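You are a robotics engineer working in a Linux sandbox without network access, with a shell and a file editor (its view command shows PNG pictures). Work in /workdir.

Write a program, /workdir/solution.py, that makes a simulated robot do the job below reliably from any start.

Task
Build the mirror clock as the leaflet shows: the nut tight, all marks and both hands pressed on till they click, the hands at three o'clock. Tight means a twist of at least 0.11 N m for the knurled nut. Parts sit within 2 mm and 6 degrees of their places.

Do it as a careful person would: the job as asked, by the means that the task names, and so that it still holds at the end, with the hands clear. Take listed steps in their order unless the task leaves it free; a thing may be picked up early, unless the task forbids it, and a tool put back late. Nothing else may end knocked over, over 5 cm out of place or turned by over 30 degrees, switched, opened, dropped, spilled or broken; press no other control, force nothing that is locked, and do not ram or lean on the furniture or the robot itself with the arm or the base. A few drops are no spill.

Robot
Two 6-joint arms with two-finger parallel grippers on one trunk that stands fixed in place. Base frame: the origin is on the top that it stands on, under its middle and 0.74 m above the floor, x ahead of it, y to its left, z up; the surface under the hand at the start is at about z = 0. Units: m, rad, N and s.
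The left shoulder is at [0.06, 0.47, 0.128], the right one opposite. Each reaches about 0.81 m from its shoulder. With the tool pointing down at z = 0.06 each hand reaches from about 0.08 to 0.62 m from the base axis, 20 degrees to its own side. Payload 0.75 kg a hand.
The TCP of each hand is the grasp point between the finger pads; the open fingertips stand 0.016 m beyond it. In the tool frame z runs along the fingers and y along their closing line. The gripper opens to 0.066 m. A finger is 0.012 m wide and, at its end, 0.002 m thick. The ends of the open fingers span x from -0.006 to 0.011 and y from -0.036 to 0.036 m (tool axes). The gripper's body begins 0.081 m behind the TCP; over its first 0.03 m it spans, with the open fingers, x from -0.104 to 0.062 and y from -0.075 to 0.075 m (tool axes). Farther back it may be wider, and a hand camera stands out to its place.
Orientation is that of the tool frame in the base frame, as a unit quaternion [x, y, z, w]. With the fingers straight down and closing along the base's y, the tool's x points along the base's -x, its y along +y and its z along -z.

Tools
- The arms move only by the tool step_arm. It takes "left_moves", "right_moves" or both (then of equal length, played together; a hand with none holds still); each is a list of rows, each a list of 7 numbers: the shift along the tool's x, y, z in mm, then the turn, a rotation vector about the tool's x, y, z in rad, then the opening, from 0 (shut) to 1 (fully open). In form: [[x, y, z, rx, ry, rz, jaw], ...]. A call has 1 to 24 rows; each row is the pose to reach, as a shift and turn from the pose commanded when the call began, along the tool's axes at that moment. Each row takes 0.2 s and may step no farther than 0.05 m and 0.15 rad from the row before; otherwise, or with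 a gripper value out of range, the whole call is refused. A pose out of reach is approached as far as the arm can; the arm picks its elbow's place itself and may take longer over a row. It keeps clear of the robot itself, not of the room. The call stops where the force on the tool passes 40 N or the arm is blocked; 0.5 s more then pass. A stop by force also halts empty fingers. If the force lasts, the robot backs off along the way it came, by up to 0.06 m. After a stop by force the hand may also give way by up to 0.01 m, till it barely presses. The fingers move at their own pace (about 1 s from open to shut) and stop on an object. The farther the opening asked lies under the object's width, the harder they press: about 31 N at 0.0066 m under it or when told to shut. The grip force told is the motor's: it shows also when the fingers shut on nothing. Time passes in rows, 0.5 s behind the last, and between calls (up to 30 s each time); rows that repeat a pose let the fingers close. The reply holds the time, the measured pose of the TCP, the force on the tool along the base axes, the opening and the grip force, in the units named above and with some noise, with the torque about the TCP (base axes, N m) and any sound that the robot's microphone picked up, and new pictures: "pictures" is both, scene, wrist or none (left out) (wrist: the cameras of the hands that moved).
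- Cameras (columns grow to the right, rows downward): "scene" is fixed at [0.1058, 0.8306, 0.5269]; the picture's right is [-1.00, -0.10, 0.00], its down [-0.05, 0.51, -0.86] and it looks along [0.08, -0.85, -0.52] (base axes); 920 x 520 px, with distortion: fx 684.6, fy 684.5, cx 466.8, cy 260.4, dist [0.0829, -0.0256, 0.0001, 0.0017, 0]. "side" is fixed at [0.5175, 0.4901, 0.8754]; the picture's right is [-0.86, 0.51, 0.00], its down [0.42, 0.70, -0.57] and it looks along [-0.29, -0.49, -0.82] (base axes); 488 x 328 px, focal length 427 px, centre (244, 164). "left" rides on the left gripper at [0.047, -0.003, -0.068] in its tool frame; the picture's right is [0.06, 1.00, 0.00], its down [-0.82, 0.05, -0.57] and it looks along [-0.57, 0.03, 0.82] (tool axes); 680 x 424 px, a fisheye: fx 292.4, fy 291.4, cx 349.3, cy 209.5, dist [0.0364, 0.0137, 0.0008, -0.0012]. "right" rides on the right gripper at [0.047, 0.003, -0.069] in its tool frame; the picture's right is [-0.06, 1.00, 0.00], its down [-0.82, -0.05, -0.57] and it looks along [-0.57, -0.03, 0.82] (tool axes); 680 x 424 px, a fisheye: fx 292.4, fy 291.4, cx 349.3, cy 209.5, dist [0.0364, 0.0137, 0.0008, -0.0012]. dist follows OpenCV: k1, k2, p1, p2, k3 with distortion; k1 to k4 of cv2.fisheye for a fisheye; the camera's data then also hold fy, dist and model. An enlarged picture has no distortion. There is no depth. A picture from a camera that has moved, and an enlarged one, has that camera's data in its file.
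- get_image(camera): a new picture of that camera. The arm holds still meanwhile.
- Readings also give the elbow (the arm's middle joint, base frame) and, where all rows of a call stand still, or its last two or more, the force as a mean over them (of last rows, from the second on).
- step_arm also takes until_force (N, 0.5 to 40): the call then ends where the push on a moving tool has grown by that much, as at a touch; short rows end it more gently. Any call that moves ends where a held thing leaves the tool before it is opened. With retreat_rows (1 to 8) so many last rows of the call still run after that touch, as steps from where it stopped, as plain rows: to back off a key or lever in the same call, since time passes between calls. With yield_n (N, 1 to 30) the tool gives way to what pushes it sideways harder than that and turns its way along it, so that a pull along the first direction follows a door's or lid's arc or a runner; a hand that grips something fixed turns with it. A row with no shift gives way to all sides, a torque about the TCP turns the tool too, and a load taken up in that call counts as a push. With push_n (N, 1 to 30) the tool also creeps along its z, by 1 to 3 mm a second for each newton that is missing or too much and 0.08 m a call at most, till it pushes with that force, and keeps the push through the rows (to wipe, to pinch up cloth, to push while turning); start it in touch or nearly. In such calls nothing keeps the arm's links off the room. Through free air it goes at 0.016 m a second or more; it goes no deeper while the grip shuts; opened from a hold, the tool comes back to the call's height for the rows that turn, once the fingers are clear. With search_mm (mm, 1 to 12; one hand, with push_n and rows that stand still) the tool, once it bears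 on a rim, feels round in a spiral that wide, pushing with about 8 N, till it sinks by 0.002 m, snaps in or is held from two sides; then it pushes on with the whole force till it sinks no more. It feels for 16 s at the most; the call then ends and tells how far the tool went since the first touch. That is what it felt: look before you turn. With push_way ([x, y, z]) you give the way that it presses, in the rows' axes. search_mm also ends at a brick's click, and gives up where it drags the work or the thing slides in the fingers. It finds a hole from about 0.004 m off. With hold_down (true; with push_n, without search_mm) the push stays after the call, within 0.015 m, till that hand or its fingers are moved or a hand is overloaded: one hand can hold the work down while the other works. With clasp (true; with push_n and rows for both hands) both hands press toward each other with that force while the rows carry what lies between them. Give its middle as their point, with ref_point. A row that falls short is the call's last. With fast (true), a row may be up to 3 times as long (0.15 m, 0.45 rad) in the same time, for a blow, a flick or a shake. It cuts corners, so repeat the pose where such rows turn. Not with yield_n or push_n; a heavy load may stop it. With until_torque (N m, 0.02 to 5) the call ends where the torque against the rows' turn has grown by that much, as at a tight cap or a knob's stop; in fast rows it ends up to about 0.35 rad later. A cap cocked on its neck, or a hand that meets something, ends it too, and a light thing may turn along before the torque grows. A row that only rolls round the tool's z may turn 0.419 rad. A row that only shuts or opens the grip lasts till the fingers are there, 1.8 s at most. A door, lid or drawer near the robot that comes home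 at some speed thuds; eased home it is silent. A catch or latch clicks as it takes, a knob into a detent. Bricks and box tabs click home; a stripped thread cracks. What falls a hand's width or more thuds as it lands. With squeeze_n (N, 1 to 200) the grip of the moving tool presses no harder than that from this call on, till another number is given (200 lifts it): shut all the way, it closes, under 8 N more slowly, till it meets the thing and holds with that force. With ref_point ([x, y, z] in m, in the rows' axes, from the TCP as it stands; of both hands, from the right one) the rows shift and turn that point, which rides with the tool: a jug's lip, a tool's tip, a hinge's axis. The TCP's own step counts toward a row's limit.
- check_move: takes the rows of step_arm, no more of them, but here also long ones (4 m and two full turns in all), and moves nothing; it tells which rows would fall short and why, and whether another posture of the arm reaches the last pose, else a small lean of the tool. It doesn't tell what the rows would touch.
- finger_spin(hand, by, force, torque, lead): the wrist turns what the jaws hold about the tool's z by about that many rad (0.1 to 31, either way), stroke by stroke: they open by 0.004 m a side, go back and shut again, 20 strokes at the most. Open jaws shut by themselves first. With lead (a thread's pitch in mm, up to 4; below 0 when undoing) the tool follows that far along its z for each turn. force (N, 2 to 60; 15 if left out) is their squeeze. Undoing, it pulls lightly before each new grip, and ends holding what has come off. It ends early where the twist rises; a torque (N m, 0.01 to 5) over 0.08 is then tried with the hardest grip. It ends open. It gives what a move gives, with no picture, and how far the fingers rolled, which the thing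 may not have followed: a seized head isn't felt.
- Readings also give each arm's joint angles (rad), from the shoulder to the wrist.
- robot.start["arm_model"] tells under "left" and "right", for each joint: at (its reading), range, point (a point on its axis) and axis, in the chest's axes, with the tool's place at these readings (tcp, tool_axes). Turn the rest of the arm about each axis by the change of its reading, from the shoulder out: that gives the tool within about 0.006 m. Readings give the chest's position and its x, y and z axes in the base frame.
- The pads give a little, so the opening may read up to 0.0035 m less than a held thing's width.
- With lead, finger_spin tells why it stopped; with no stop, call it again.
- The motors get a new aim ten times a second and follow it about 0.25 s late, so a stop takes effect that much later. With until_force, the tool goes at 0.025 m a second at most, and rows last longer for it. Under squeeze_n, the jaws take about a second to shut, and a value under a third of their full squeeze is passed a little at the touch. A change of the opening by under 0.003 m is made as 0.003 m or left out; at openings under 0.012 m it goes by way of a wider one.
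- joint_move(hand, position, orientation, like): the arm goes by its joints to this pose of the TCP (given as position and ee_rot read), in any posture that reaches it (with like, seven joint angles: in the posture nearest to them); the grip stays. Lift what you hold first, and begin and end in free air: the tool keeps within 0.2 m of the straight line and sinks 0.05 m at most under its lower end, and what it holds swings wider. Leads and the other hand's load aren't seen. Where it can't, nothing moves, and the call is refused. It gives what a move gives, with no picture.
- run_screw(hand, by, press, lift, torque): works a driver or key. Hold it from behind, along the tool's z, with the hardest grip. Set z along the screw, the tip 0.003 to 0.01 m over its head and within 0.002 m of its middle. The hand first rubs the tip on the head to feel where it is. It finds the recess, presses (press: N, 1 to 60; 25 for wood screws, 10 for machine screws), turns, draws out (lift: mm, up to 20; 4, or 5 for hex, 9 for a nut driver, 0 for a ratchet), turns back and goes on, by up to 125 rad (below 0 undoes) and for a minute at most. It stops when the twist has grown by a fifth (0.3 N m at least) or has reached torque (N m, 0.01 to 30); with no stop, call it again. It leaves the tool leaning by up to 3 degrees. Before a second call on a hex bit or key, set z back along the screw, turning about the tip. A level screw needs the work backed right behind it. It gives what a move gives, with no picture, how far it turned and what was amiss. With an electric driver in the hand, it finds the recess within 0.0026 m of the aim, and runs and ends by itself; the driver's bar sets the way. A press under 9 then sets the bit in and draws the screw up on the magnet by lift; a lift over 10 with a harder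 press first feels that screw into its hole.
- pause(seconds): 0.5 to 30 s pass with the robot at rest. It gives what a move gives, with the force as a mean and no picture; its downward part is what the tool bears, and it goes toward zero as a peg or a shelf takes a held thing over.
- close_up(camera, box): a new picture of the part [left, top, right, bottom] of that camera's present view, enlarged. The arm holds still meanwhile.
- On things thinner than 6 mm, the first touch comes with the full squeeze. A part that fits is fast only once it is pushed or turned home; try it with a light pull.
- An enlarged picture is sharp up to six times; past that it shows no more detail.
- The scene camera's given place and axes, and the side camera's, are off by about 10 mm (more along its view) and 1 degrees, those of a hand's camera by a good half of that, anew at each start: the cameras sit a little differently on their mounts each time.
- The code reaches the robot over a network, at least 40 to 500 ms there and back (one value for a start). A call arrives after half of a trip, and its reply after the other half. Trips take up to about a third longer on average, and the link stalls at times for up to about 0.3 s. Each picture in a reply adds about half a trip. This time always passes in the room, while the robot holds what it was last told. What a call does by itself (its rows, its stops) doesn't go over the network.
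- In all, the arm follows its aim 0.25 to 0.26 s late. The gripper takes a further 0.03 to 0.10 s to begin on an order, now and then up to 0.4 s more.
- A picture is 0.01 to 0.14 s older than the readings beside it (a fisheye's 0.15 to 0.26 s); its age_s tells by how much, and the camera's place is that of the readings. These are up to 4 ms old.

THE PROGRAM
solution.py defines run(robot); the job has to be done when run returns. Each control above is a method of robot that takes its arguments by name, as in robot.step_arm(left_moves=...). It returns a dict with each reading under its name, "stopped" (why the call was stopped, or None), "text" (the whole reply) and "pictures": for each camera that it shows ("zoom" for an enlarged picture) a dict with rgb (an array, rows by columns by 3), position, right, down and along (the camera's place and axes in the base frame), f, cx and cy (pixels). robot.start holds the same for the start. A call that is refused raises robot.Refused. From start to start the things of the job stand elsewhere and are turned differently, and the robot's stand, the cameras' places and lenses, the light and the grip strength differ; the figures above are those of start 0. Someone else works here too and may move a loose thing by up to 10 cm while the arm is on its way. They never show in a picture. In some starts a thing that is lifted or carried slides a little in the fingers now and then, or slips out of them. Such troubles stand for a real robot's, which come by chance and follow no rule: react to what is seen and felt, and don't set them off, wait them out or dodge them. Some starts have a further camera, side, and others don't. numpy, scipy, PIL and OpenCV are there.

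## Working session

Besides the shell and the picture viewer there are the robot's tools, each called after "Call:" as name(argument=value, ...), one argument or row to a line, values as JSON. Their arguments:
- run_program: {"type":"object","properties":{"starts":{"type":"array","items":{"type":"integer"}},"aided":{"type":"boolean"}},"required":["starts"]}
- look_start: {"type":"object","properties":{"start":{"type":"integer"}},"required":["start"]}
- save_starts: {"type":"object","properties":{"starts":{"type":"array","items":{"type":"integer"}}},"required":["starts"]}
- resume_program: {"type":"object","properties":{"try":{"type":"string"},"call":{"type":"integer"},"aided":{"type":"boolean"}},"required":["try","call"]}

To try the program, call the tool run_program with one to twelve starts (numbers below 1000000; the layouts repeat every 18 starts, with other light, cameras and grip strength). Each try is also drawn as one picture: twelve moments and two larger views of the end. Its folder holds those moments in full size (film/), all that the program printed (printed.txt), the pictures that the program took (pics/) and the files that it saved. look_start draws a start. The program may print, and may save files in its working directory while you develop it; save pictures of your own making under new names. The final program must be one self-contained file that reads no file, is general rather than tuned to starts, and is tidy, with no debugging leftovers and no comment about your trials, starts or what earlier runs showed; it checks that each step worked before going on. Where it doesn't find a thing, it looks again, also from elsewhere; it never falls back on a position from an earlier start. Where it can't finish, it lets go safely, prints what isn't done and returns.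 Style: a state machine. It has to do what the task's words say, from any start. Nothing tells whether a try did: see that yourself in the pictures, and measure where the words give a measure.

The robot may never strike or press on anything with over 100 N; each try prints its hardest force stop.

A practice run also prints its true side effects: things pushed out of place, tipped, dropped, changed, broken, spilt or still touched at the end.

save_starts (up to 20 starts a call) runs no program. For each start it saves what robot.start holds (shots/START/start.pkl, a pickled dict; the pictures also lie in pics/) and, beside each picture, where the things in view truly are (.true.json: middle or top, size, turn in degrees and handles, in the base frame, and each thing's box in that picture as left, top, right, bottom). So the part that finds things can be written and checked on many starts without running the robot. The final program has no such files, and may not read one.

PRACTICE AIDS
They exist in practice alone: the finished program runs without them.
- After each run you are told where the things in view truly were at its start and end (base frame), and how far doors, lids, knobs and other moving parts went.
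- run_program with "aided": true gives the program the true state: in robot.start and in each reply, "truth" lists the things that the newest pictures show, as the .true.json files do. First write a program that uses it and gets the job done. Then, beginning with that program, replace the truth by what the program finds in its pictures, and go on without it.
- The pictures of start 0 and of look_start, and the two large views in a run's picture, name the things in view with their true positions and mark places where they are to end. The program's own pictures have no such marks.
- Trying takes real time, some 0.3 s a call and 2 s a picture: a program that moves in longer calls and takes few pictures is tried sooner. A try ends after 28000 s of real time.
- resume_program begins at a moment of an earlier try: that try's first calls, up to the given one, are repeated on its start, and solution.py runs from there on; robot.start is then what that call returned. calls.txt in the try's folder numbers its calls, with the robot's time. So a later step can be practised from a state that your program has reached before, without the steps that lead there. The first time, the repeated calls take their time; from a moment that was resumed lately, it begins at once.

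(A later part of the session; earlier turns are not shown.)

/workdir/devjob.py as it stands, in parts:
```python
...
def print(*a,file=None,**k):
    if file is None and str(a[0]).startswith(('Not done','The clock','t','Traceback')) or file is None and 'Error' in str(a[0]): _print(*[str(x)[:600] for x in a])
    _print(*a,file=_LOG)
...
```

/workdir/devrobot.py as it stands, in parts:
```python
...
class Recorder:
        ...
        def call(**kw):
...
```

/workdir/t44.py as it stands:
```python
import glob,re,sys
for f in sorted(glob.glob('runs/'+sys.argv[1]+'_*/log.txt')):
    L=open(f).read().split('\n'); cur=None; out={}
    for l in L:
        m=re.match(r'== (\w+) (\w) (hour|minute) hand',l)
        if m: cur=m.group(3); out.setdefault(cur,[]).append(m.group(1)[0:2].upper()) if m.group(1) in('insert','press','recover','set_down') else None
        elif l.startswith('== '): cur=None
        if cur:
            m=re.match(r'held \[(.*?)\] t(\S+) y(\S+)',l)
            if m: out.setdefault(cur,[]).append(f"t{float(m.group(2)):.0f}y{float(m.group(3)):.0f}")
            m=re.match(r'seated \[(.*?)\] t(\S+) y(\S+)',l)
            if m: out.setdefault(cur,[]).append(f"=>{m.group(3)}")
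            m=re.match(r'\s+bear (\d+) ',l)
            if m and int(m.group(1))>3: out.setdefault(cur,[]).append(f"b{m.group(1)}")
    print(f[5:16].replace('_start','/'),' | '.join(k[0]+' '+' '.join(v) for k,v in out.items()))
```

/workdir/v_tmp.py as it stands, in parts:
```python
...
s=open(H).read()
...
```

Call:
run_program(
  starts=[65,47,83,64,12,42,55,46,49,41,43,40],
)

```text
start 65: the program ran to its end; ended at 362 s after 237 calls; force stops 0; side effects: none; picture: runs/026_start65/film.png
truly, at the start (base frame, m): centre rosette middle [0.427, 0.195, 0.013], turned -176.0 degrees; yellow round mark middle [0.272, -0.342, 0.016], turned -73.0 degrees; green round mark middle [0.232, -0.467, 0.011], turned 177.0 degrees; red diamond mark middle [0.348, -0.274, 0.016], turned -6.0 degrees; green round mark middle [0.213, -0.27, 0.016], turned 97.0 degrees; yellow round mark middle [0.177, -0.466, 0.011], turned -173.0 degrees; red diamond mark middle [0.215, -0.34, 0.016], turned 12.0 degrees; yellow round mark middle [0.272, 0.062, 0.016], turned 29.0 degrees; green round mark middle [0.27, 0.12, 0.016], turned 46.0 degrees; red diamond mark middle [0.27, 0.18, 0.016], turned 63.0 degrees; green round mark middle [0.218, 0.205, 0.016], turned 152.0 degrees; yellow round mark middle [0.115, 0.109, 0.008], turned 101.0 degrees; red diamond mark middle [0.164, 0.095, 0.012], turned -160.0 degrees; knurled nut middle [0.333, -0.454, 0.011], turned -72.0 degrees; hour hand middle [0.325, 0.081, 0.013], turned 117.0 degrees; minute hand middle [0.396, -0.335, 0.015], turned -170.0 degrees
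truly, at the end (base frame, m): centre rosette middle [0.427, 0.195, 0.013], turned -176.0 degrees; yellow round mark middle [0.272, -0.342, 0.016], turned -73.0 degrees; green round mark middle [0.356, -0.195, 0.039], turned -138.0 degrees; red diamond mark middle [0.348, -0.274, 0.016], turned -6.0 degrees; green round mark middle [0.213, -0.27, 0.016], turned 97.0 degrees; yellow round mark middle [0.223, -0.159, 0.039], turned -74.0 degrees; red diamond mark middle [0.215, -0.34, 0.016], turned 12.0 degrees; yellow round mark middle [0.272, 0.062, 0.016], turned 29.0 degrees; green round mark middle [0.27, 0.12, 0.016], turned 46.0 degrees; red diamond mark middle [0.27, 0.18, 0.016], turned 63.0 degrees; green round mark middle [0.218, 0.205, 0.016], turned 152.0 degrees; yellow round mark middle [0.115, 0.109, 0.008], turned 101.0 degrees; red diamond mark middle [0.164, 0.095, 0.012], turned -160.0 degrees; knurled nut middle [0.333, -0.454, 0.011], turned -72.0 degrees; hour hand middle [0.325, 0.081, 0.013], turned 117.0 degrees; minute hand middle [0.396, -0.335, 0.015], turned -170.0 degrees
The clock is built.
t362 calls 237 pics 50

start 47: the program ran to its end; ended at 294 s after 210 calls; force stops 0; side effects: none; picture: runs/026_start47/film.png
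truly, at the start (base frame, m): centre rosette middle [0.427, 0.195, 0.013], turned -176.0 degrees; yellow round mark middle [0.272, -0.342, 0.016], turned -73.0 degrees; green round mark middle [0.232, -0.467, 0.011], turned 177.0 degrees; red diamond mark middle [0.348, -0.274, 0.016], turned -6.0 degrees; green round mark middle [0.213, -0.27, 0.016], turned 97.0 degrees; yellow round mark middle [0.177, -0.466, 0.011], turned -173.0 degrees; red diamond mark middle [0.215, -0.34, 0.016], turned 12.0 degrees; yellow round mark middle [0.272, 0.062, 0.016], turned 29.0 degrees; green round mark middle [0.27, 0.12, 0.016], turned 46.0 degrees; red diamond mark middle [0.27, 0.18, 0.016], turned 63.0 degrees; green round mark middle [0.218, 0.205, 0.016], turned 152.0 degrees; yellow round mark middle [0.115, 0.109, 0.008], turned 101.0 degrees; red diamond mark middle [0.164, 0.095, 0.012], turned -160.0 degrees; knurled nut middle [0.333, -0.454, 0.011], turned -72.0 degrees; hour hand middle [0.325, 0.081, 0.013], turned 117.0 degrees; minute hand middle [0.396, -0.335, 0.015], turned -170.0 degrees
truly, at the end (base frame, m): centre rosette middle [0.427, 0.195, 0.013], turned -176.0 degrees; yellow round mark middle [0.272, -0.342, 0.016], turned -73.0 degrees; green round mark middle [0.355, -0.196, 0.039], turned 27.0 degrees; red diamond mark middle [0.348, -0.274, 0.016], turned -6.0 degrees; green round mark middle [0.213, -0.27, 0.016], turned 97.0 degrees; yellow round mark middle [0.223, -0.16, 0.039], turned -110.0 degrees; red diamond mark middle [0.215, -0.34, 0.016], turned 12.0 degrees; yellow round mark middle [0.272, 0.062, 0.016], turned 29.0 degrees; green round mark middle [0.27, 0.12, 0.016], turned 46.0 degrees; red diamond mark middle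 [0.27, 0.18, 0.016], turned 63.0 degrees; green round mark middle [0.218, 0.205, 0.016], turned 152.0 degrees; yellow round mark middle [0.115, 0.109, 0.008], turned 101.0 degrees; red diamond mark middle [0.164, 0.095, 0.012], turned -160.0 degrees; knurled nut middle [0.333, -0.454, 0.011], turned -72.0 degrees; hour hand middle [0.325, 0.081, 0.013], turned 117.0 degrees; minute hand middle [0.396, -0.335, 0.015], turned -170.0 degrees
The clock is built.
t294 calls 210 pics 50

start 83: the program ran to its end; ended at 283 s after 217 calls; force stops 0; side effects: none; picture: runs/026_start83/film.png
truly, at the start (base frame, m): centre rosette middle [0.427, 0.195, 0.013], turned -176.0 degrees; yellow round mark middle [0.272, -0.342, 0.016], turned -73.0 degrees; green round mark middle [0.232, -0.467, 0.011], turned 177.0 degrees; red diamond mark middle [0.348, -0.274, 0.016], turned -6.0 degrees; green round mark middle [0.213, -0.27, 0.016], turned 97.0 degrees; yellow round mark middle [0.177, -0.465, 0.011], turned -173.0 degrees; red diamond mark middle [0.215, -0.34, 0.016], turned 12.0 degrees; yellow round mark middle [0.272, 0.062, 0.016], turned 29.0 degrees; green round mark middle [0.27, 0.12, 0.016], turned 46.0 degrees; red diamond mark middle [0.27, 0.18, 0.016], turned 63.0 degrees; green round mark middle [0.218, 0.205, 0.016], turned 152.0 degrees; yellow round mark middle [0.115, 0.109, 0.008], turned 101.0 degrees; red diamond mark middle [0.164, 0.095, 0.012], turned -160.0 degrees; knurled nut middle [0.334, -0.453, 0.011], turned -72.0 degrees; hour hand middle [0.325, 0.081, 0.013], turned 117.0 degrees; minute hand middle [0.396, -0.335, 0.015], turned -170.0 degrees
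truly, at the end (base frame, m): centre rosette middle [0.427, 0.195, 0.013], turned -176.0 degrees; yellow round mark middle [0.272, -0.342, 0.016], turned -73.0 degrees; green round mark middle [0.355, -0.195, 0.039], turned 37.0 degrees; red diamond mark middle [0.348, -0.274, 0.016], turned -6.0 degrees; green round mark middle [0.213, -0.27, 0.016], turned 97.0 degrees; yellow round mark middle [0.223, -0.159, 0.039], turned 115.0 degrees; red diamond mark middle [0.215, -0.34, 0.016], turned 12.0 degrees; yellow round mark middle [0.272, 0.062, 0.016], turned 29.0 degrees; green round mark middle [0.27, 0.12, 0.016], turned 46.0 degrees; red diamond mark middle [0.27, 0.18, 0.016], turned 63.0 degrees; green round mark middle [0.218, 0.205, 0.016], turned 152.0 degrees; yellow round mark middle [0.115, 0.109, 0.008], turned 101.0 degrees; red diamond mark middle [0.164, 0.095, 0.012], turned -160.0 degrees; knurled nut middle [0.334, -0.453, 0.011], turned -72.0 degrees; hour hand middle [0.325, 0.081, 0.013], turned 117.0 degrees; minute hand middle [0.396, -0.335, 0.014], turned -170.0 degrees
The clock is built.
t283 calls 217 pics 50

start 64: the program ran to its end; ended at 213 s after 134 calls; force stops 0; side effects: none; picture: runs/026_start64/film.png
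truly, at the start (base frame, m): centre rosette middle [0.311, 0.328, 0.013], turned 13.0 degrees; yellow round mark middle [0.222, -0.242, 0.016], turned -73.0 degrees; green round mark middle [0.218, -0.342, 0.016], turned 86.0 degrees; red diamond mark middle [0.28, -0.212, 0.016], turned -90.0 degrees; green round mark middle [0.156, -0.185, 0.016], turned 61.0 degrees; yellow round mark middle [0.126, -0.317, 0.016], turned -103.0 degrees; red diamond mark middle [0.165, -0.24, 0.016], turned 12.0 degrees; yellow round mark middle [0.222, 0.162, 0.016], turned 29.0 degrees; green round mark middle [0.22, 0.22, 0.016], turned 46.0 degrees; red diamond mark middle [0.189, 0.289, 0.016], turned 65.0 degrees; green round mark middle [0.136, 0.291, 0.016], turned -76.0 degrees; yellow round mark middle [0.021, 0.196, 0.008], turned 86.0 degrees; red diamond mark middle [0.064, 0.115, 0.008], turned -113.0 degrees; knurled nut middle [0.285, -0.28, 0.013], turned -90.0 degrees; hour hand middle [0.261, 0.162, 0.013], turned 87.0 degrees; minute hand middle [0.382, -0.241, 0.015], turned -168.0 degrees
truly, at the end (base frame, m): centre rosette middle [0.311, 0.328, 0.013], turned 13.0 degrees; yellow round mark middle [0.222, -0.242, 0.016], turned -73.0 degrees; green round mark middle [0.218, -0.342, 0.016], turned 86.0 degrees; red diamond mark middle [0.28, -0.212, 0.016], turned -90.0 degrees; green round mark middle [0.156, -0.185, 0.016], turned 61.0 degrees; yellow round mark middle [0.126, -0.317, 0.016], turned -103.0 degrees; red diamond mark middle [0.165, -0.24, 0.016], turned 12.0 degrees; yellow round mark middle [0.222, 0.162, 0.016], turned 29.0 degrees; green round mark middle [0.22, 0.22, 0.016], turned 46.0 degrees; red diamond mark middle [0.189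, 0.289, 0.016], turned 65.0 degrees; green round mark middle [0.136, 0.291, 0.016], turned -76.0 degrees; yellow round mark middle [0.021, 0.196, 0.008], turned 86.0 degrees; red diamond mark middle [0.064, 0.115, 0.008], turned -113.0 degrees; knurled nut middle [0.285, -0.28, 0.012], turned -90.0 degrees; hour hand middle [0.257, -0.035, 0.062], turned -91.0 degrees; minute hand middle [0.293, -0.011, 0.073], turned -91.0 degrees
The clock is built.
t213 calls 134 pics 38

start 12: the program ran to its end; ended at 275 s after 197 calls; force stops 0; side effects: none; picture: runs/026_start12/film.png
truly, at the start (base frame, m): centre rosette middle [0.289, 0.242, 0.013], turned -156.0 degrees; yellow round mark middle [0.197, -0.231, 0.016], turned -20.0 degrees; green round mark middle [0.204, -0.302, 0.016], turned 37.0 degrees; red diamond mark middle [0.22, -0.182, 0.016], turned -39.0 degrees; green round mark middle [0.135, -0.162, 0.016], turned -161.0 degrees; yellow round mark middle [0.127, -0.332, 0.016], turned -167.0 degrees; red diamond mark middle [0.078, -0.273, 0.016], turned -139.0 degrees; yellow round mark middle [0.172, 0.162, 0.016], turned 29.0 degrees; green round mark middle [0.17, 0.22, 0.016], turned 46.0 degrees; red diamond mark middle [0.17, 0.28, 0.016], turned 63.0 degrees; green round mark middle [0.15, 0.329, 0.016], turned 48.0 degrees; yellow round mark middle [0.091, 0.235, 0.016], turned -153.0 degrees; red diamond mark middle [0.104, 0.169, 0.016], turned -18.0 degrees; knurled nut middle [0.245, -0.347, 0.013], turned -174.0 degrees; hour hand middle [0.292, 0.159, 0.013], turned 175.0 degrees; minute hand middle [0.294, -0.207, 0.015], turned 41.0 degrees
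truly, at the end (base frame, m): centre rosette middle [0.289, 0.242, 0.013], turned -156.0 degrees; yellow round mark middle [0.197, -0.231, 0.016], turned -20.0 degrees; green round mark middle [0.204, -0.302, 0.016], turned 37.0 degrees; red diamond mark middle [0.22, -0.182, 0.016], turned -39.0 degrees; green round mark middle [0.135, -0.162, 0.016], turned -161.0 degrees; yellow round mark middle [0.127, -0.332, 0.016], turned -167.0 degrees; red diamond mark middle [0.078, -0.273, 0.016], turned -139.0 degrees; yellow round mark middle [0.172, 0.162, 0.016], turned 29.0 degrees; green round mark middle [0.17, 0.22, 0.016], turned 46.0 degrees; red diamond mark middle [0.17, 0.28, 0.016], turned 63.0 degrees; green round mark middle [0.15, 0.329, 0.016], turned 48.0 degrees; yellow round mark middle [0.091, 0.235, 0.016], turned -153.0 degrees; red diamond mark middle [0.104, 0.169, 0.016], turned -18.0 degrees; knurled nut middle [0.245, -0.347, 0.012], turned -174.0 degrees; hour hand middle [0.207, -0.037, 0.062], turned -90.0 degrees; minute hand middle [0.243, -0.012, 0.073], turned -89.0 degrees
The clock is built.
t275 calls 197 pics 48

start 42: the program ran to its end; ended at 337 s after 242 calls; force stops 0; side effects: none; picture: runs/026_start42/film.png
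truly, at the start (base frame, m): centre rosette middle [0.368, 0.317, 0.005], turned -2.0 degrees; yellow round mark middle [0.272, -0.292, 0.016], turned -73.0 degrees; green round mark middle [0.29, -0.343, 0.016], turned 90.0 degrees; red diamond mark middle [0.335, -0.262, 0.016], turned -25.0 degrees; green round mark middle [0.193, -0.239, 0.016], turned 61.0 degrees; yellow round mark middle [0.203, -0.372, 0.016], turned 21.0 degrees; red diamond mark middle [0.199, -0.314, 0.016], turned 66.0 degrees; yellow round mark middle [0.272, 0.112, 0.016], turned 29.0 degrees; green round mark middle [0.27, 0.17, 0.016], turned 46.0 degrees; red diamond mark middle [0.27, 0.23, 0.016], turned 63.0 degrees; green round mark middle [0.186, 0.342, 0.008], turned 118.0 degrees; yellow round mark middle [0.041, 0.123, 0.008], turned 36.0 degrees; red diamond mark middle [0.204, 0.149, 0.016], turned 91.0 degrees; knurled nut middle [0.335, -0.33, 0.013], turned -90.0 degrees; hour hand middle [0.378, 0.136, 0.013], turned 6.0 degrees; minute hand middle [0.41, -0.257, 0.015], turned 126.0 degrees
truly, at the end (base frame, m): centre rosette middle [0.368, 0.317, 0.005], turned -2.0 degrees; yellow round mark middle [0.272, -0.292, 0.016], turned -73.0 degrees; green round mark middle [0.29, -0.343, 0.016], turned 90.0 degrees; red diamond mark middle [0.335, -0.262, 0.016], turned -25.0 degrees; green round mark middle [0.193, -0.239, 0.016], turned 61.0 degrees; yellow round mark middle [0.203, -0.372, 0.016], turned 21.0 degrees; red diamond mark middle [0.199, -0.314, 0.016], turned 66.0 degrees; yellow round mark middle [0.272, 0.112, 0.016], turned 29.0 degrees; green round mark middle [0.27, 0.17, 0.016], turned 46.0 degrees; red diamond mark middle [0.27, 0.23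, 0.016], turned 63.0 degrees; green round mark middle [0.186, 0.342, 0.008], turned 118.0 degrees; yellow round mark middle [0.041, 0.123, 0.008], turned 36.0 degrees; red diamond mark middle [0.204, 0.149, 0.016], turned 91.0 degrees; knurled nut middle [0.335, -0.33, 0.012], turned -90.0 degrees; hour hand middle [0.305, -0.086, 0.062], turned -91.0 degrees; minute hand middle [0.341, -0.06, 0.073], turned -87.0 degrees
The clock is built.
t337 calls 242 pics 60

start 55: the program ran to its end; ended at 339 s after 183 calls; force stops 0; side effects: none; picture: runs/026_start55/film.png
truly, at the start (base frame, m): centre rosette middle [0.285, 0.342, 0.011], turned 59.0 degrees; yellow round mark middle [0.165, -0.214, 0.016], turned 111.0 degrees; green round mark middle [0.193, -0.264, 0.016], turned -115.0 degrees; red diamond mark middle [0.22, -0.182, 0.016], turned -39.0 degrees; green round mark middle [0.118, -0.18, 0.016], turned -22.0 degrees; yellow round mark middle [0.121, -0.271, 0.016], turned 161.0 degrees; red diamond mark middle [0.11, -0.225, 0.016], turned -14.0 degrees; yellow round mark middle [0.172, 0.162, 0.016], turned 29.0 degrees; green round mark middle [0.17, 0.22, 0.016], turned 46.0 degrees; red diamond mark middle [0.173, 0.297, 0.016], turned -23.0 degrees; green round mark middle [0.067, 0.326, 0.012], turned -46.0 degrees; yellow round mark middle [0.093, 0.249, 0.016], turned 128.0 degrees; red diamond mark middle [0.084, 0.155, 0.016], turned -171.0 degrees; knurled nut middle [0.229, -0.348, 0.013], turned 86.0 degrees; hour hand middle [0.293, 0.155, 0.013], turned -135.0 degrees; minute hand middle [0.308, -0.191, 0.015], turned -147.0 degrees
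truly, at the end (base frame, m): centre rosette middle [0.285, 0.342, 0.011], turned 59.0 degrees; yellow round mark middle [0.165, -0.214, 0.016], turned 111.0 degrees; green round mark middle [0.193, -0.264, 0.016], turned -115.0 degrees; red diamond mark middle [0.22, -0.182, 0.016], turned -39.0 degrees; green round mark middle [0.118, -0.18, 0.016], turned -22.0 degrees; yellow round mark middle [0.121, -0.271, 0.016], turned 161.0 degrees; red diamond mark middle [0.11, -0.225, 0.016], turned -14.0 degrees; yellow round mark middle [0.172, 0.162, 0.016], turned 29.0 degrees; green round mark middle [0.17, 0.22, 0.016], turned 46.0 degrees; red diamond mark middle [0.173, 0.297, 0.016], turned -23.0 degrees; green round mark middle [0.067, 0.326, 0.012], turned -46.0 degrees; yellow round mark middle [0.093, 0.249, 0.016], turned 128.0 degrees; red diamond mark middle [0.084, 0.155, 0.016], turned -171.0 degrees; knurled nut middle [0.229, -0.348, 0.013], turned 86.0 degrees; hour hand middle [0.233, 0.107, 0.013], turned -138.0 degrees; minute hand middle [0.308, -0.191, 0.015], turned -147.0 degrees
Not done: hour hand, minute hand
t339 calls 183 pics 60

start 46: the program ran to its end; ended at 246 s after 164 calls; force stops 0; side effects: none; picture: runs/026_start46/film.png
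truly, at the start (base frame, m): centre rosette middle [0.311, 0.328, 0.013], turned 13.0 degrees; yellow round mark middle [0.222, -0.242, 0.016], turned -73.0 degrees; green round mark middle [0.218, -0.342, 0.016], turned 86.0 degrees; red diamond mark middle [0.28, -0.212, 0.016], turned -90.0 degrees; green round mark middle [0.156, -0.185, 0.016], turned 61.0 degrees; yellow round mark middle [0.126, -0.317, 0.016], turned -103.0 degrees; red diamond mark middle [0.165, -0.24, 0.016], turned 12.0 degrees; yellow round mark middle [0.222, 0.162, 0.016], turned 29.0 degrees; green round mark middle [0.22, 0.22, 0.016], turned 46.0 degrees; red diamond mark middle [0.189, 0.289, 0.016], turned 65.0 degrees; green round mark middle [0.136, 0.291, 0.016], turned -76.0 degrees; yellow round mark middle [0.021, 0.196, 0.008], turned 86.0 degrees; red diamond mark middle [0.064, 0.115, 0.008], turned -113.0 degrees; knurled nut middle [0.285, -0.28, 0.013], turned -90.0 degrees; hour hand middle [0.261, 0.162, 0.013], turned 87.0 degrees; minute hand middle [0.382, -0.241, 0.015], turned -168.0 degrees
truly, at the end (base frame, m): centre rosette middle [0.311, 0.328, 0.013], turned 13.0 degrees; yellow round mark middle [0.222, -0.242, 0.016], turned -73.0 degrees; green round mark middle [0.218, -0.342, 0.016], turned 86.0 degrees; red diamond mark middle [0.28, -0.212, 0.016], turned -90.0 degrees; green round mark middle [0.156, -0.185, 0.016], turned 61.0 degrees; yellow round mark middle [0.126, -0.317, 0.016], turned -103.0 degrees; red diamond mark middle [0.165, -0.24, 0.016], turned 12.0 degrees; yellow round mark middle [0.222, 0.162, 0.016], turned 29.0 degrees; green round mark middle [0.22, 0.22, 0.016], turned 46.0 degrees; red diamond mark middle [0.189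, 0.289, 0.016], turned 65.0 degrees; green round mark middle [0.136, 0.291, 0.016], turned -76.0 degrees; yellow round mark middle [0.021, 0.196, 0.008], turned 86.0 degrees; red diamond mark middle [0.064, 0.115, 0.008], turned -113.0 degrees; knurled nut middle [0.285, -0.28, 0.012], turned -90.0 degrees; hour hand middle [0.257, -0.035, 0.062], turned -90.0 degrees; minute hand middle [0.293, -0.012, 0.073], turned -91.0 degrees
The clock is built.
t246 calls 164 pics 42

start 49: the program ran to its end; ended at 283 s after 155 calls; force stops 0; side effects: none; picture: runs/026_start49/film.png
truly, at the start (base frame, m): centre rosette middle [0.421, 0.207, 0.013], turned 165.0 degrees; yellow round mark middle [0.271, -0.256, 0.016], turned -11.0 degrees; green round mark middle [0.283, -0.323, 0.016], turned -78.0 degrees; red diamond mark middle [0.341, -0.215, 0.016], turned 94.0 degrees; green round mark middle [0.218, -0.23, 0.016], turned -22.0 degrees; yellow round mark middle [0.232, -0.317, 0.016], turned -38.0 degrees; red diamond mark middle [0.167, -0.277, 0.013], turned 5.0 degrees; yellow round mark middle [0.272, 0.112, 0.016], turned 29.0 degrees; green round mark middle [0.252, 0.182, 0.016], turned -79.0 degrees; red diamond mark middle [0.275, 0.262, 0.016], turned 175.0 degrees; green round mark middle [0.211, 0.216, 0.016], turned -8.0 degrees; yellow round mark middle [0.086, 0.149, 0.008], turned -173.0 degrees; red diamond mark middle [0.158, 0.054, 0.008], turned -105.0 degrees; knurled nut middle [0.348, -0.293, 0.013], turned 54.0 degrees; hour hand middle [0.41, 0.12, 0.013], turned -42.0 degrees; minute hand middle [0.396, -0.285, 0.015], turned -170.0 degrees
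truly, at the end (base frame, m): centre rosette middle [0.421, 0.207, 0.013], turned 165.0 degrees; yellow round mark middle [0.271, -0.256, 0.016], turned -11.0 degrees; green round mark middle [0.283, -0.323, 0.016], turned -78.0 degrees; red diamond mark middle [0.341, -0.215, 0.016], turned 94.0 degrees; green round mark middle [0.218, -0.23, 0.016], turned -22.0 degrees; yellow round mark middle [0.232, -0.317, 0.016], turned -38.0 degrees; red diamond mark middle [0.167, -0.277, 0.013], turned 5.0 degrees; yellow round mark middle [0.272, 0.112, 0.016], turned 29.0 degrees; green round mark middle [0.252, 0.182, 0.016], turned -79.0 degrees; red diamond mark middle [0.275, 0.262, 0.016], turned 175.0 degrees; green round mark middle [0.211, 0.216, 0.016], turned -8.0 degrees; yellow round mark middle [0.086, 0.149, 0.008], turned -173.0 degrees; red diamond mark middle [0.158, 0.054, 0.008], turned -105.0 degrees; knurled nut middle [0.348, -0.293, 0.013], turned 54.0 degrees; hour hand middle [0.306, -0.082, 0.062], turned -90.0 degrees; minute hand middle [0.342, -0.058, 0.073], turned -90.0 degrees
The clock is built.
t282 calls 155 pics 40

start 41: the program ran to its end; ended at 223 s after 138 calls; force stops 0; side effects: none; picture: runs/026_start41/film.png
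truly, at the start (base frame, m): centre rosette middle [0.352, 0.383, 0.012], turned -26.0 degrees; yellow round mark middle [0.272, -0.192, 0.016], turned -73.0 degrees; green round mark middle [0.271, -0.244, 0.016], turned -137.0 degrees; red diamond mark middle [0.339, -0.174, 0.016], turned -97.0 degrees; green round mark middle [0.196, -0.13, 0.016], turned 65.0 degrees; yellow round mark middle [0.205, -0.286, 0.016], turned 0.0 degrees; red diamond mark middle [0.215, -0.19, 0.016], turned 12.0 degrees; yellow round mark middle [0.284, 0.189, 0.016], turned -8.0 degrees; green round mark middle [0.29, 0.253, 0.016], turned 34.0 degrees; red diamond mark middle [0.28, 0.334, 0.016], turned -4.0 degrees; green round mark middle [0.166, 0.358, 0.012], turned -150.0 degrees; yellow round mark middle [0.121, 0.293, 0.008], turned -74.0 degrees; red diamond mark middle [0.164, 0.21, 0.011], turned -48.0 degrees; knurled nut middle [0.32, -0.308, 0.009], turned 164.0 degrees; hour hand middle [0.385, 0.239, 0.013], turned 89.0 degrees; minute hand middle [0.414, -0.163, 0.015], turned -161.0 degrees
truly, at the end (base frame, m): centre rosette middle [0.352, 0.383, 0.012], turned -26.0 degrees; yellow round mark middle [0.272, -0.192, 0.016], turned -73.0 degrees; green round mark middle [0.271, -0.244, 0.016], turned -137.0 degrees; red diamond mark middle [0.339, -0.174, 0.016], turned -97.0 degrees; green round mark middle [0.196, -0.13, 0.016], turned 65.0 degrees; yellow round mark middle [0.205, -0.286, 0.016], turned 0.0 degrees; red diamond mark middle [0.215, -0.19, 0.016], turned 12.0 degrees; yellow round mark middle [0.284, 0.189, 0.016], turned -7.0 degrees; green round mark middle [0.29, 0.253, 0.016], turned 34.0 degrees; red diamond mark middle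 [0.28, 0.334, 0.016], turned -4.0 degrees; green round mark middle [0.165, 0.358, 0.012], turned -150.0 degrees; yellow round mark middle [0.121, 0.293, 0.008], turned -74.0 degrees; red diamond mark middle [0.164, 0.21, 0.011], turned -48.0 degrees; knurled nut middle [0.32, -0.308, 0.009], turned 164.0 degrees; hour hand middle [0.308, 0.016, 0.062], turned -90.0 degrees; minute hand middle [0.343, 0.039, 0.073], turned -90.0 degrees
The clock is built.
t223 calls 138 pics 38

start 43: the program ran to its end; ended at 227 s after 132 calls; force stops 0; side effects: none; picture: runs/026_start43/film.png
truly, at the start (base frame, m): centre rosette middle [0.324, 0.349, 0.01], turned 21.0 degrees; yellow round mark middle [0.234, -0.254, 0.016], turned 22.0 degrees; green round mark middle [0.224, -0.302, 0.016], turned -56.0 degrees; red diamond mark middle [0.288, -0.185, 0.016], turned -97.0 degrees; green round mark middle [0.155, -0.213, 0.016], turned 20.0 degrees; yellow round mark middle [0.129, -0.359, 0.012], turned -100.0 degrees; red diamond mark middle [0.12, -0.261, 0.014], turned 96.0 degrees; yellow round mark middle [0.222, 0.162, 0.016], turned 29.0 degrees; green round mark middle [0.204, 0.213, 0.016], turned 71.0 degrees; red diamond mark middle [0.191, 0.317, 0.016], turned -87.0 degrees; green round mark middle [0.156, 0.243, 0.016], turned 133.0 degrees; yellow round mark middle [0.015, 0.129, 0.008], turned 120.0 degrees; red diamond mark middle [0.133, 0.16, 0.016], turned -169.0 degrees; knurled nut middle [0.313, -0.312, 0.013], turned -155.0 degrees; hour hand middle [0.3, 0.18, 0.013], turned -41.0 degrees; minute hand middle [0.388, -0.211, 0.015], turned -135.0 degrees
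truly, at the end (base frame, m): centre rosette middle [0.324, 0.349, 0.01], turned 21.0 degrees; yellow round mark middle [0.234, -0.254, 0.016], turned 22.0 degrees; green round mark middle [0.224, -0.302, 0.016], turned -56.0 degrees; red diamond mark middle [0.288, -0.185, 0.016], turned -97.0 degrees; green round mark middle [0.155, -0.213, 0.016], turned 20.0 degrees; yellow round mark middle [0.128, -0.359, 0.012], turned -100.0 degrees; red diamond mark middle [0.12, -0.261, 0.014], turned 96.0 degrees; yellow round mark middle [0.222, 0.162, 0.016], turned 29.0 degrees; green round mark middle [0.204, 0.213, 0.016], turned 71.0 degrees; red diamond mark middle [0.191, 0.317, 0.016], turned -87.0 degrees; green round mark middle [0.156, 0.243, 0.016], turned 133.0 degrees; yellow round mark middle [0.015, 0.129, 0.008], turned 120.0 degrees; red diamond mark middle [0.133, 0.16, 0.016], turned -169.0 degrees; knurled nut middle [0.313, -0.312, 0.012], turned -155.0 degrees; hour hand middle [0.258, -0.033, 0.062], turned -90.0 degrees; minute hand middle [0.293, -0.01, 0.073], turned -90.0 degrees
The clock is built.
t227 calls 132 pics 38

start 40: the program ran to its end; ended at 343 s after 242 calls; force stops 0; side effects: none; picture: runs/026_start40/film.png
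truly, at the start (base frame, m): centre rosette middle [0.403, 0.262, 0.013], turned 17.0 degrees; yellow round mark middle [0.272, -0.292, 0.016], turned -73.0 degrees; green round mark middle [0.274, -0.352, 0.016], turned -56.0 degrees; red diamond mark middle [0.32, -0.232, 0.016], turned -39.0 degrees; green round mark middle [0.246, -0.235, 0.016], turned -163.0 degrees; yellow round mark middle [0.202, -0.351, 0.016], turned -22.0 degrees; red diamond mark middle [0.154, -0.277, 0.01], turned 100.0 degrees; yellow round mark middle [0.272, 0.112, 0.016], turned 29.0 degrees; green round mark middle [0.262, 0.215, 0.016], turned -163.0 degrees; red diamond mark middle [0.277, 0.289, 0.013], turned 74.0 degrees; green round mark middle [0.185, 0.239, 0.016], turned -43.0 degrees; yellow round mark middle [0.06, 0.162, 0.008], turned 127.0 degrees; red diamond mark middle [0.057, 0.071, 0.008], turned -61.0 degrees; knurled nut middle [0.381, -0.365, 0.013], turned -31.0 degrees; hour hand middle [0.404, 0.153, 0.013], turned 29.0 degrees; minute hand middle [0.415, -0.286, 0.015], turned -164.0 degrees
truly, at the end (base frame, m): centre rosette middle [0.403, 0.262, 0.013], turned 17.0 degrees; yellow round mark middle [0.272, -0.292, 0.016], turned -73.0 degrees; green round mark middle [0.274, -0.352, 0.016], turned -56.0 degrees; red diamond mark middle [0.32, -0.232, 0.016], turned -39.0 degrees; green round mark middle [0.246, -0.235, 0.016], turned -163.0 degrees; yellow round mark middle [0.202, -0.351, 0.016], turned -22.0 degrees; red diamond mark middle [0.154, -0.277, 0.01], turned 100.0 degrees; yellow round mark middle [0.272, 0.112, 0.016], turned 29.0 degrees; green round mark middle [0.262, 0.215, 0.016], turned -163.0 degrees; red diamond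 mark middle [0.277, 0.289, 0.013], turned 74.0 degrees; green round mark middle [0.185, 0.239, 0.016], turned -43.0 degrees; yellow round mark middle [0.06, 0.162, 0.008], turned 127.0 degrees; red diamond mark middle [0.057, 0.071, 0.008], turned -61.0 degrees; knurled nut middle [0.381, -0.365, 0.013], turned -31.0 degrees; hour hand middle [0.304, -0.087, 0.062], turned -90.0 degrees; minute hand middle [0.34, -0.064, 0.073], turned -90.0 degrees
The clock is built.
t343 calls 242 pics 62
```

```bash
cd /workdir; sed -i "s/glob.glob('runs\/0\[12\]\[0139\]_\*\/log.txt')/glob.glob('runs\/'+sys.argv[1]+'_*\/log.txt')/; s/^import glob,re/import glob,re,sys/; /019|020/d" t44.py; python3 t44.py 026; grep -v '^  \[' runs/026_start55/log.txt | grep -v "^dial" | cut -c1-250 | head -90
```

```text
026/12 h t1y-0 IN t1y-0 b6 =>0.2 | m t0y1 IN t3y1 b6 b9 b12 b15 b18 =>8.8 t4y-0 IN t4y-0 b6 b9 b12 b15 b18 =>-0.4 PR b4 b9 b14 =>1.5
026/40 h t11y1 IN t12y1 b6 b9 b12 =>-0.1 | m t1y-0 IN t2y-0 b6 b9 b12 b15 =>-3.1 t2y1 IN t3y1 b6 b9 b12 b15 =>21.6 t2y-0 IN t2y-1 b6 b9 b12 b15 =>-3.2 t3y-1 IN t3y-2 b6 b9 b12 =>-0.1
026/41 h t0y3 IN t1y3 b6 b9 b12 b15 =>0.4 | m t11y0 IN t10y0 b6 =>-0.4
026/42 h t12y-2 IN t12y-1 b6 b9 b12 b15 b18 =>-0.3 PR b4 b9 b14 b18 =>-0.6 | m t8y-179 IN t6y-179 b6 b9 b12 b15 b18 =>6.4 t14y5 IN t10y5 b6 b9 b12 b15 =>17.5 t2y-1 t2y-1 IN t2y-1 b6 =>2.1 PR b4 b9 b14 b18 =>3.3
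026/43 h t1y-0 IN t0y-1 b6 b9 =>0.3 | m t2y-1 IN t1y-1 b6 b9 b12 b15 =>0.2
026/46 h t0y-1 IN t0y-1 b6 b9 b12 b15 =>-0.2 PR b4 b9 b14 b18 =>-0.3 | m t1y-0 IN t1y-0 b6 b9 b12 b15 =>-1.5 PR b4 b9 b14 =>-1.0
026/47 
026/49 h t17y1 IN t17y22 b6 b9 b12 b15 b18 =>0.5 PR b4 b9 b14 b18 =>0.4 | m t1y-0 IN t2y0 b6 b9 =>-0.1
026/55 
026/64 h t1y-1 IN t1y-2 b6 b9 b12 b15 =>-0.4 | m t1y-1 IN t1y-1 b6 b9 =>-0.3
026/65 
026/83 
== calibrate l  t0 call0 w0
cal max 3.0 views [5, 5] dial [214.1, -10.8, 36.0] t0.0 y-0.5 [5.6, 1.9, 3.8, -0.8, -42.1, 20.6, 6.7] [-12.6, -1.8, 0.2, 5.5, -4.3, -36.8, 1.8]
== survey l  t61 call32 w193
glance r1[226,-189] r1[89,157] g1[123,-186] g1[178,221] y2[170,-222] y2[300,-172] y2[180,163] y2[100,252] w1[301,155] things 9
glance r1[88,155] r1[180,299] o1[294,339] g1[177,220] y2[178,161] y2[100,250] w1[300,155] things 11
glance r1[180,297] r1[89,155] o1[293,341] g1[176,219] y2[177,160] y2[98,249] things 11
glance r1[183,299] o1[293,341] g1[76,326] y2[96,250] w1[299,155] things 12
glance r1[88,161] r1[226,-184] r1[112,-228] g1[177,225] g1[121,-182] y2[179,167] y2[168,-216] y1[313,-191] w1[298,153] things 14
glance r1[224,-182] r1[110,-225] g1[119,-179] g1[196,-266] y1[313,-192] y2[167,-214] y2[231,-350] y2[122,-273] things 17
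glance r1[110,-222] g1[196,-262] g1[119,-177] y1[315,-198] y2[231,-349] y2[167,-212] y2[122,-270] things 17
glance r1[223,-177] r1[104,-225] y1[310,-193] y2[122,-269] y2[232,-349] things 17
== choose r  t108 call57 w337
  grasp l c3.5 [276.3, 155.0, 12.5] t0.0 y0.0 head0.97 w0.0165 held [0.0, 0.0, -3.5] t0.0 y0.0
  no grasp
== look l hour hand t113 call58 w346 at [300.3, 155.0, 14.0]
glance y1[313,-194] y1[158,-229] w1[299,156] things 17
recognise hour hand s0.80 [316.7, 171.1, 8.6] t0.2 y-135.9
== pick l hour hand t117 call62 w365
  grasp l c4.1 [316.7, 171.1, 12.1] t0.1 y-135.9 head-1.51 w0.0165 held [-0.0, -0.0, -3.5] t0.2 y-0.0
measure hour hand s0.07 [316.1, 170.7, 9.1] t0.2 y-136.0 guess-off [0.7, -0.1, 0.5, -0.3, 0.1, -1.5]
== look l hour hand t124 call66 w384 at [299.5, 154.4, 13.6]
glance g1[113,-198] y1[314,-194] y1[158,-229] things 17
recognise hour hand s0.08 [280.4, 141.2, 8.3] t0.0 y41.1
glance r1[179,306] things 17
recognise hour hand s0.08 [280.0, 135.3, 8.6] t0.0 y43.8
glance r1[220,-193] r1[83,156] y1[307,-187] y2[175,162] things 16
glance o1[293,339] y2[295,-166] things 16
== choose l hour hand t152 call80 w455
== survey l hour hand t152 call80 w455
glance r1[180,299] o1[293,339] g1[176,220] g1[76,326] y2[178,160] y2[98,250] things 6
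glance r1[89,153] r1[181,297] o1[292,340] g1[177,218] g1[75,326] y2[179,160] y2[99,248] things 7
glance r1[182,297] r1[90,154] o1[293,336] g1[178,218] g1[75,326] y2[181,161] y2[99,249] things 7
glance r1[88,156] r1[179,298] o1[293,341] g1[175,219] y2[176,160] y2[98,251] things 7
glance r1[224,-182] r1[110,-225] g1[196,-266] y1[313,-192] y2[167,-214] y2[122,-273] y2[232,-350] things 14
glance r1[225,-180] r1[112,-224] g1[120,-178] g1[197,-263] y1[307,-182] y2[168,-213] y2[123,-270] y2[232,-349] things 15
glance r1[226,-180] r1[112,-224] g1[197,-264] g1[120,-177] y1[310,-194] y2[169,-212] y2[232,-350] y2[122,-271] things 15
glance r1[225,-187] r1[109,-223] g1[118,-179] g1[194,-265] y1[313,-192] y2[166,-213] y2[231,-350] y2[121,-272] things 15
== choose r hour hand t193 call105 w564
== survey r hour hand t193 call105 w564
glance r1[114,-224] g1[123,-178] g1[198,-265] y2[170,-213] y2[125,-271] y2[232,-349] things 6
glance r1[226,-180] r1[112,-224] g1[125,-178] g1[197,-264] y1[313,-192] y2[169,-213] y2[123,-271] y2[232,-350] things 8
glance r1[222,-180] g1[194,-265] g1[119,-179] y1[311,-196] y2[231,-350] y2[166,-213] things 8
glance r1[222,-180] r1[108,-224] g1[115,-182] g1[194,-265] y1[310,-193] y2[163,-217] y2[121,-272] y2[231,-350] things 8
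glance r1[90,152] r1[182,297] o1[291,337] g1[179,218] g1[75,326] y2[180,159] y2[100,249] things 15
glance r1[182,297] g1[178,218] g1[76,326] y2[179,158] y2[99,249] things 15
glance r1[179,299] o1[294,341] g1[175,219] y2[177,161] things 15
glance r1[178,299] o1[293,340] g1[76,327] y2[97,250] things 15
== choose l hour hand t245 call131 w707
== survey l hour hand t245 call131 w707
glance r1[112,-233] r1[227,-189] r1[89,157] g1[123,-187] g1[178,222] y2[170,-222] y2[298,-172] y2[180,163] y2[99,252] things 9
glance r1[88,155] r1[180,299] o1[293,340] g1[176,220] y2[178,160] y2[98,250] things 11
glance r1[180,297] r1[89,154] o1[293,341] g1[176,219] y2[178,160] y2[99,249] things 11
glance r1[184,299] o1[293,341] g1[75,327] y2[97,249] things 12
glance r1[88,161] r1[226,-184] r1[112,-228] g1[179,224] g1[122,-182] y2[181,166] y2[169,-217] y1[313,-191] things 13
glance r1[224,-182] r1[109,-225] g1[120,-180] g1[196,-266] y1[310,-194] y2[167,-214] y2[231,-350] y2[121,-273] things 16
glance r1[110,-222] g1[195,-263] g1[119,-177] y1[315,-198] y2[231,-349] y2[167,-211] y2[122,-269] things 16
glance r1[223,-178] y1[310,-193] y2[122,-270] y2[231,-349] things 16
== choose r hour hand t290 call156 w834
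== survey r hour hand t290 call156 w834
glance r1[225,-182] r1[110,-225] g1[195,-266] y1[310,-193] y2[168,-214] y2[122,-272] y2[232,-349] things 7
glance r1[225,-180] r1[112,-224] g1[120,-178] g1[197,-264] y1[302,-184] y2[169,-213] y2[123,-271] y2[232,-350] things 8
glance r1[225,-180] r1[112,-224] g1[196,-264] g1[121,-177] y1[310,-194] y2[168,-212] y2[232,-350] y2[123,-271] things 8
glance r1[225,-186] r1[109,-224] g1[119,-177] g1[194,-265] y1[310,-194] y2[165,-214] y2[231,-350] y2[121,-271] things 8
glance r1[180,299] o1[293,339] g1[176,220] g1[75,326] y2[178,160] y2[99,251] things 14
glance r1[88,153] r1[181,297] o1[292,340] g1[177,218] g1[75,326] y2[179,159] y2[98,248] things 15
glance r1[182,298] r1[91,154] o1[293,337] g1[178,218] g1[76,326] y2[181,161] y2[99,249] things 15
glance r1[87,155] r1[179,298] o1[294,340] g1[175,220] y2[176,161] y2[98,250] things 15
== choose l hour hand t332 call181 w941
== give_up l hour hand t332 call181 w941
== finish l hour hand t336 call182 w945
Not done: hour hand, minute hand
t339 calls 183 pics 60
```

View /workdir/runs/026_start55/film.png

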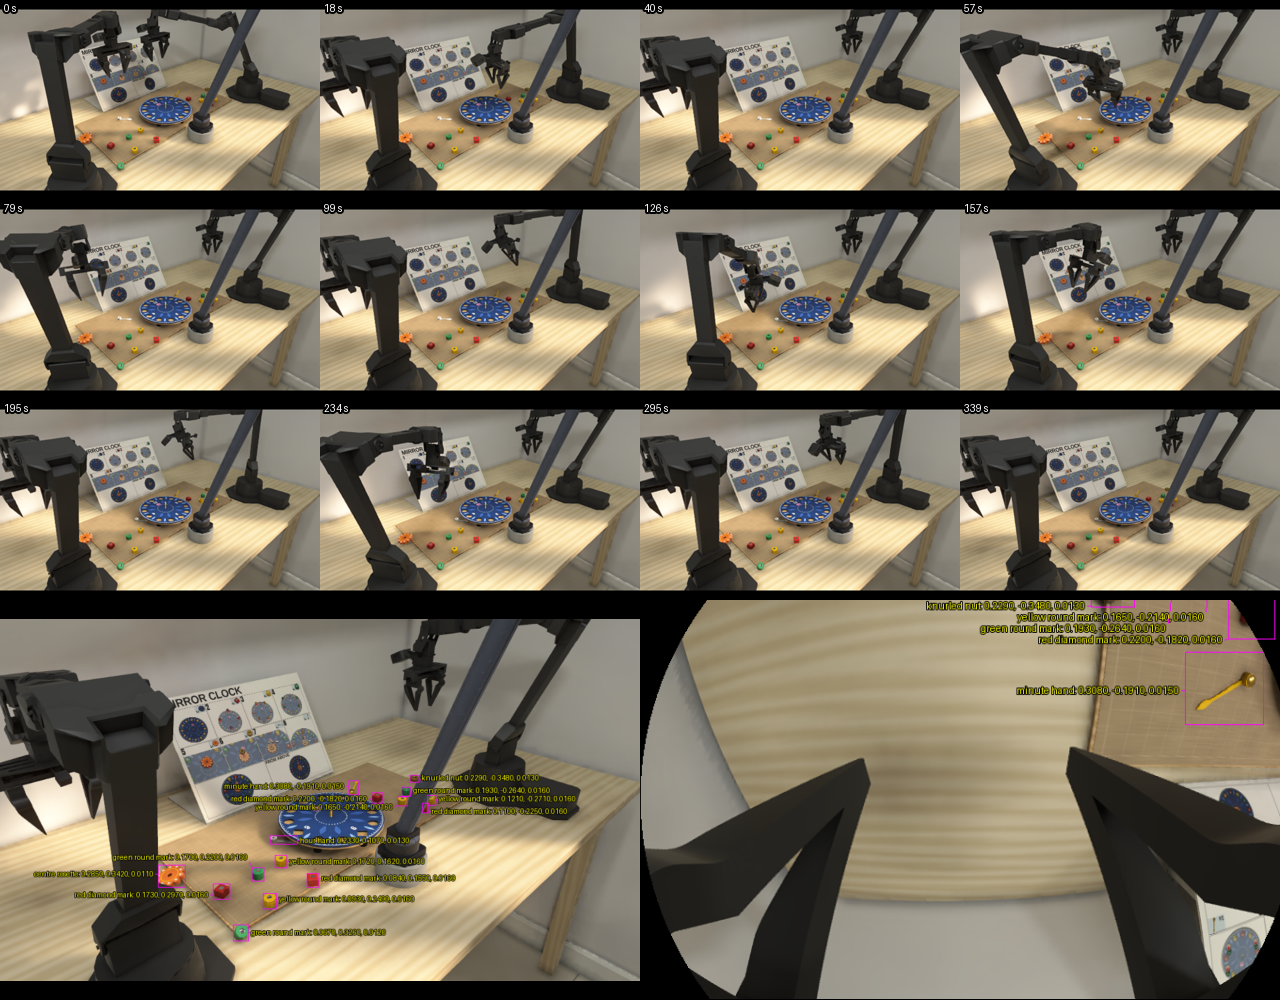

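```bash
cd /workdir && cat > t45.py <<'E'
import glob,re
for f in sorted(glob.glob('runs/0*/log.txt')):
    if int(f[5:8])<13: continue
    st=None; out=[]
    for l in open(f):
        if l.startswith('== '): st=l.strip()
        m=re.match(r'(measure|recognise) (.*?) s(-?\d\.\d\d)',l)
        if m and float(m.group(3))<0.2 and st and st.startswith(('== pick','== look')): out.append(re.sub(r' call.*','',st[3:]))
    if out: print(f[5:-8],list(dict.fromkeys(out))[:4])
E
python3 t45.py; ls runs/026_start55/pics | sort -n | sed -n 60,100p | grep png | tr '\n' ' '
```

```text
016_start19 ['pick l green mark at 8 t497']
016_start25 ['pick r yellow mark at 5 t332']
018_start26 ['look r minute hand t287']
018_start29 ['look r minute hand t287', 'look r minute hand t497']
018_start30 ['look r minute hand t349']
018_start31 ['look r minute hand t379']
020_start13 ['look l rosette t112']
026_start55 ['pick l hour hand t117', 'look l hour hand t124']
096_zoom.png 100_left.png 103_left.png 107_left.png 110_left.png 114_left.png 117_left.png 122_right.png 126_right.png 129_right.png 132_right.png 136_right.png 140_right.png 143_right.png 146_right.png 152_left.png 156_left.png 159_left.png 162_left.png 166_left.png 169_left.png 
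```

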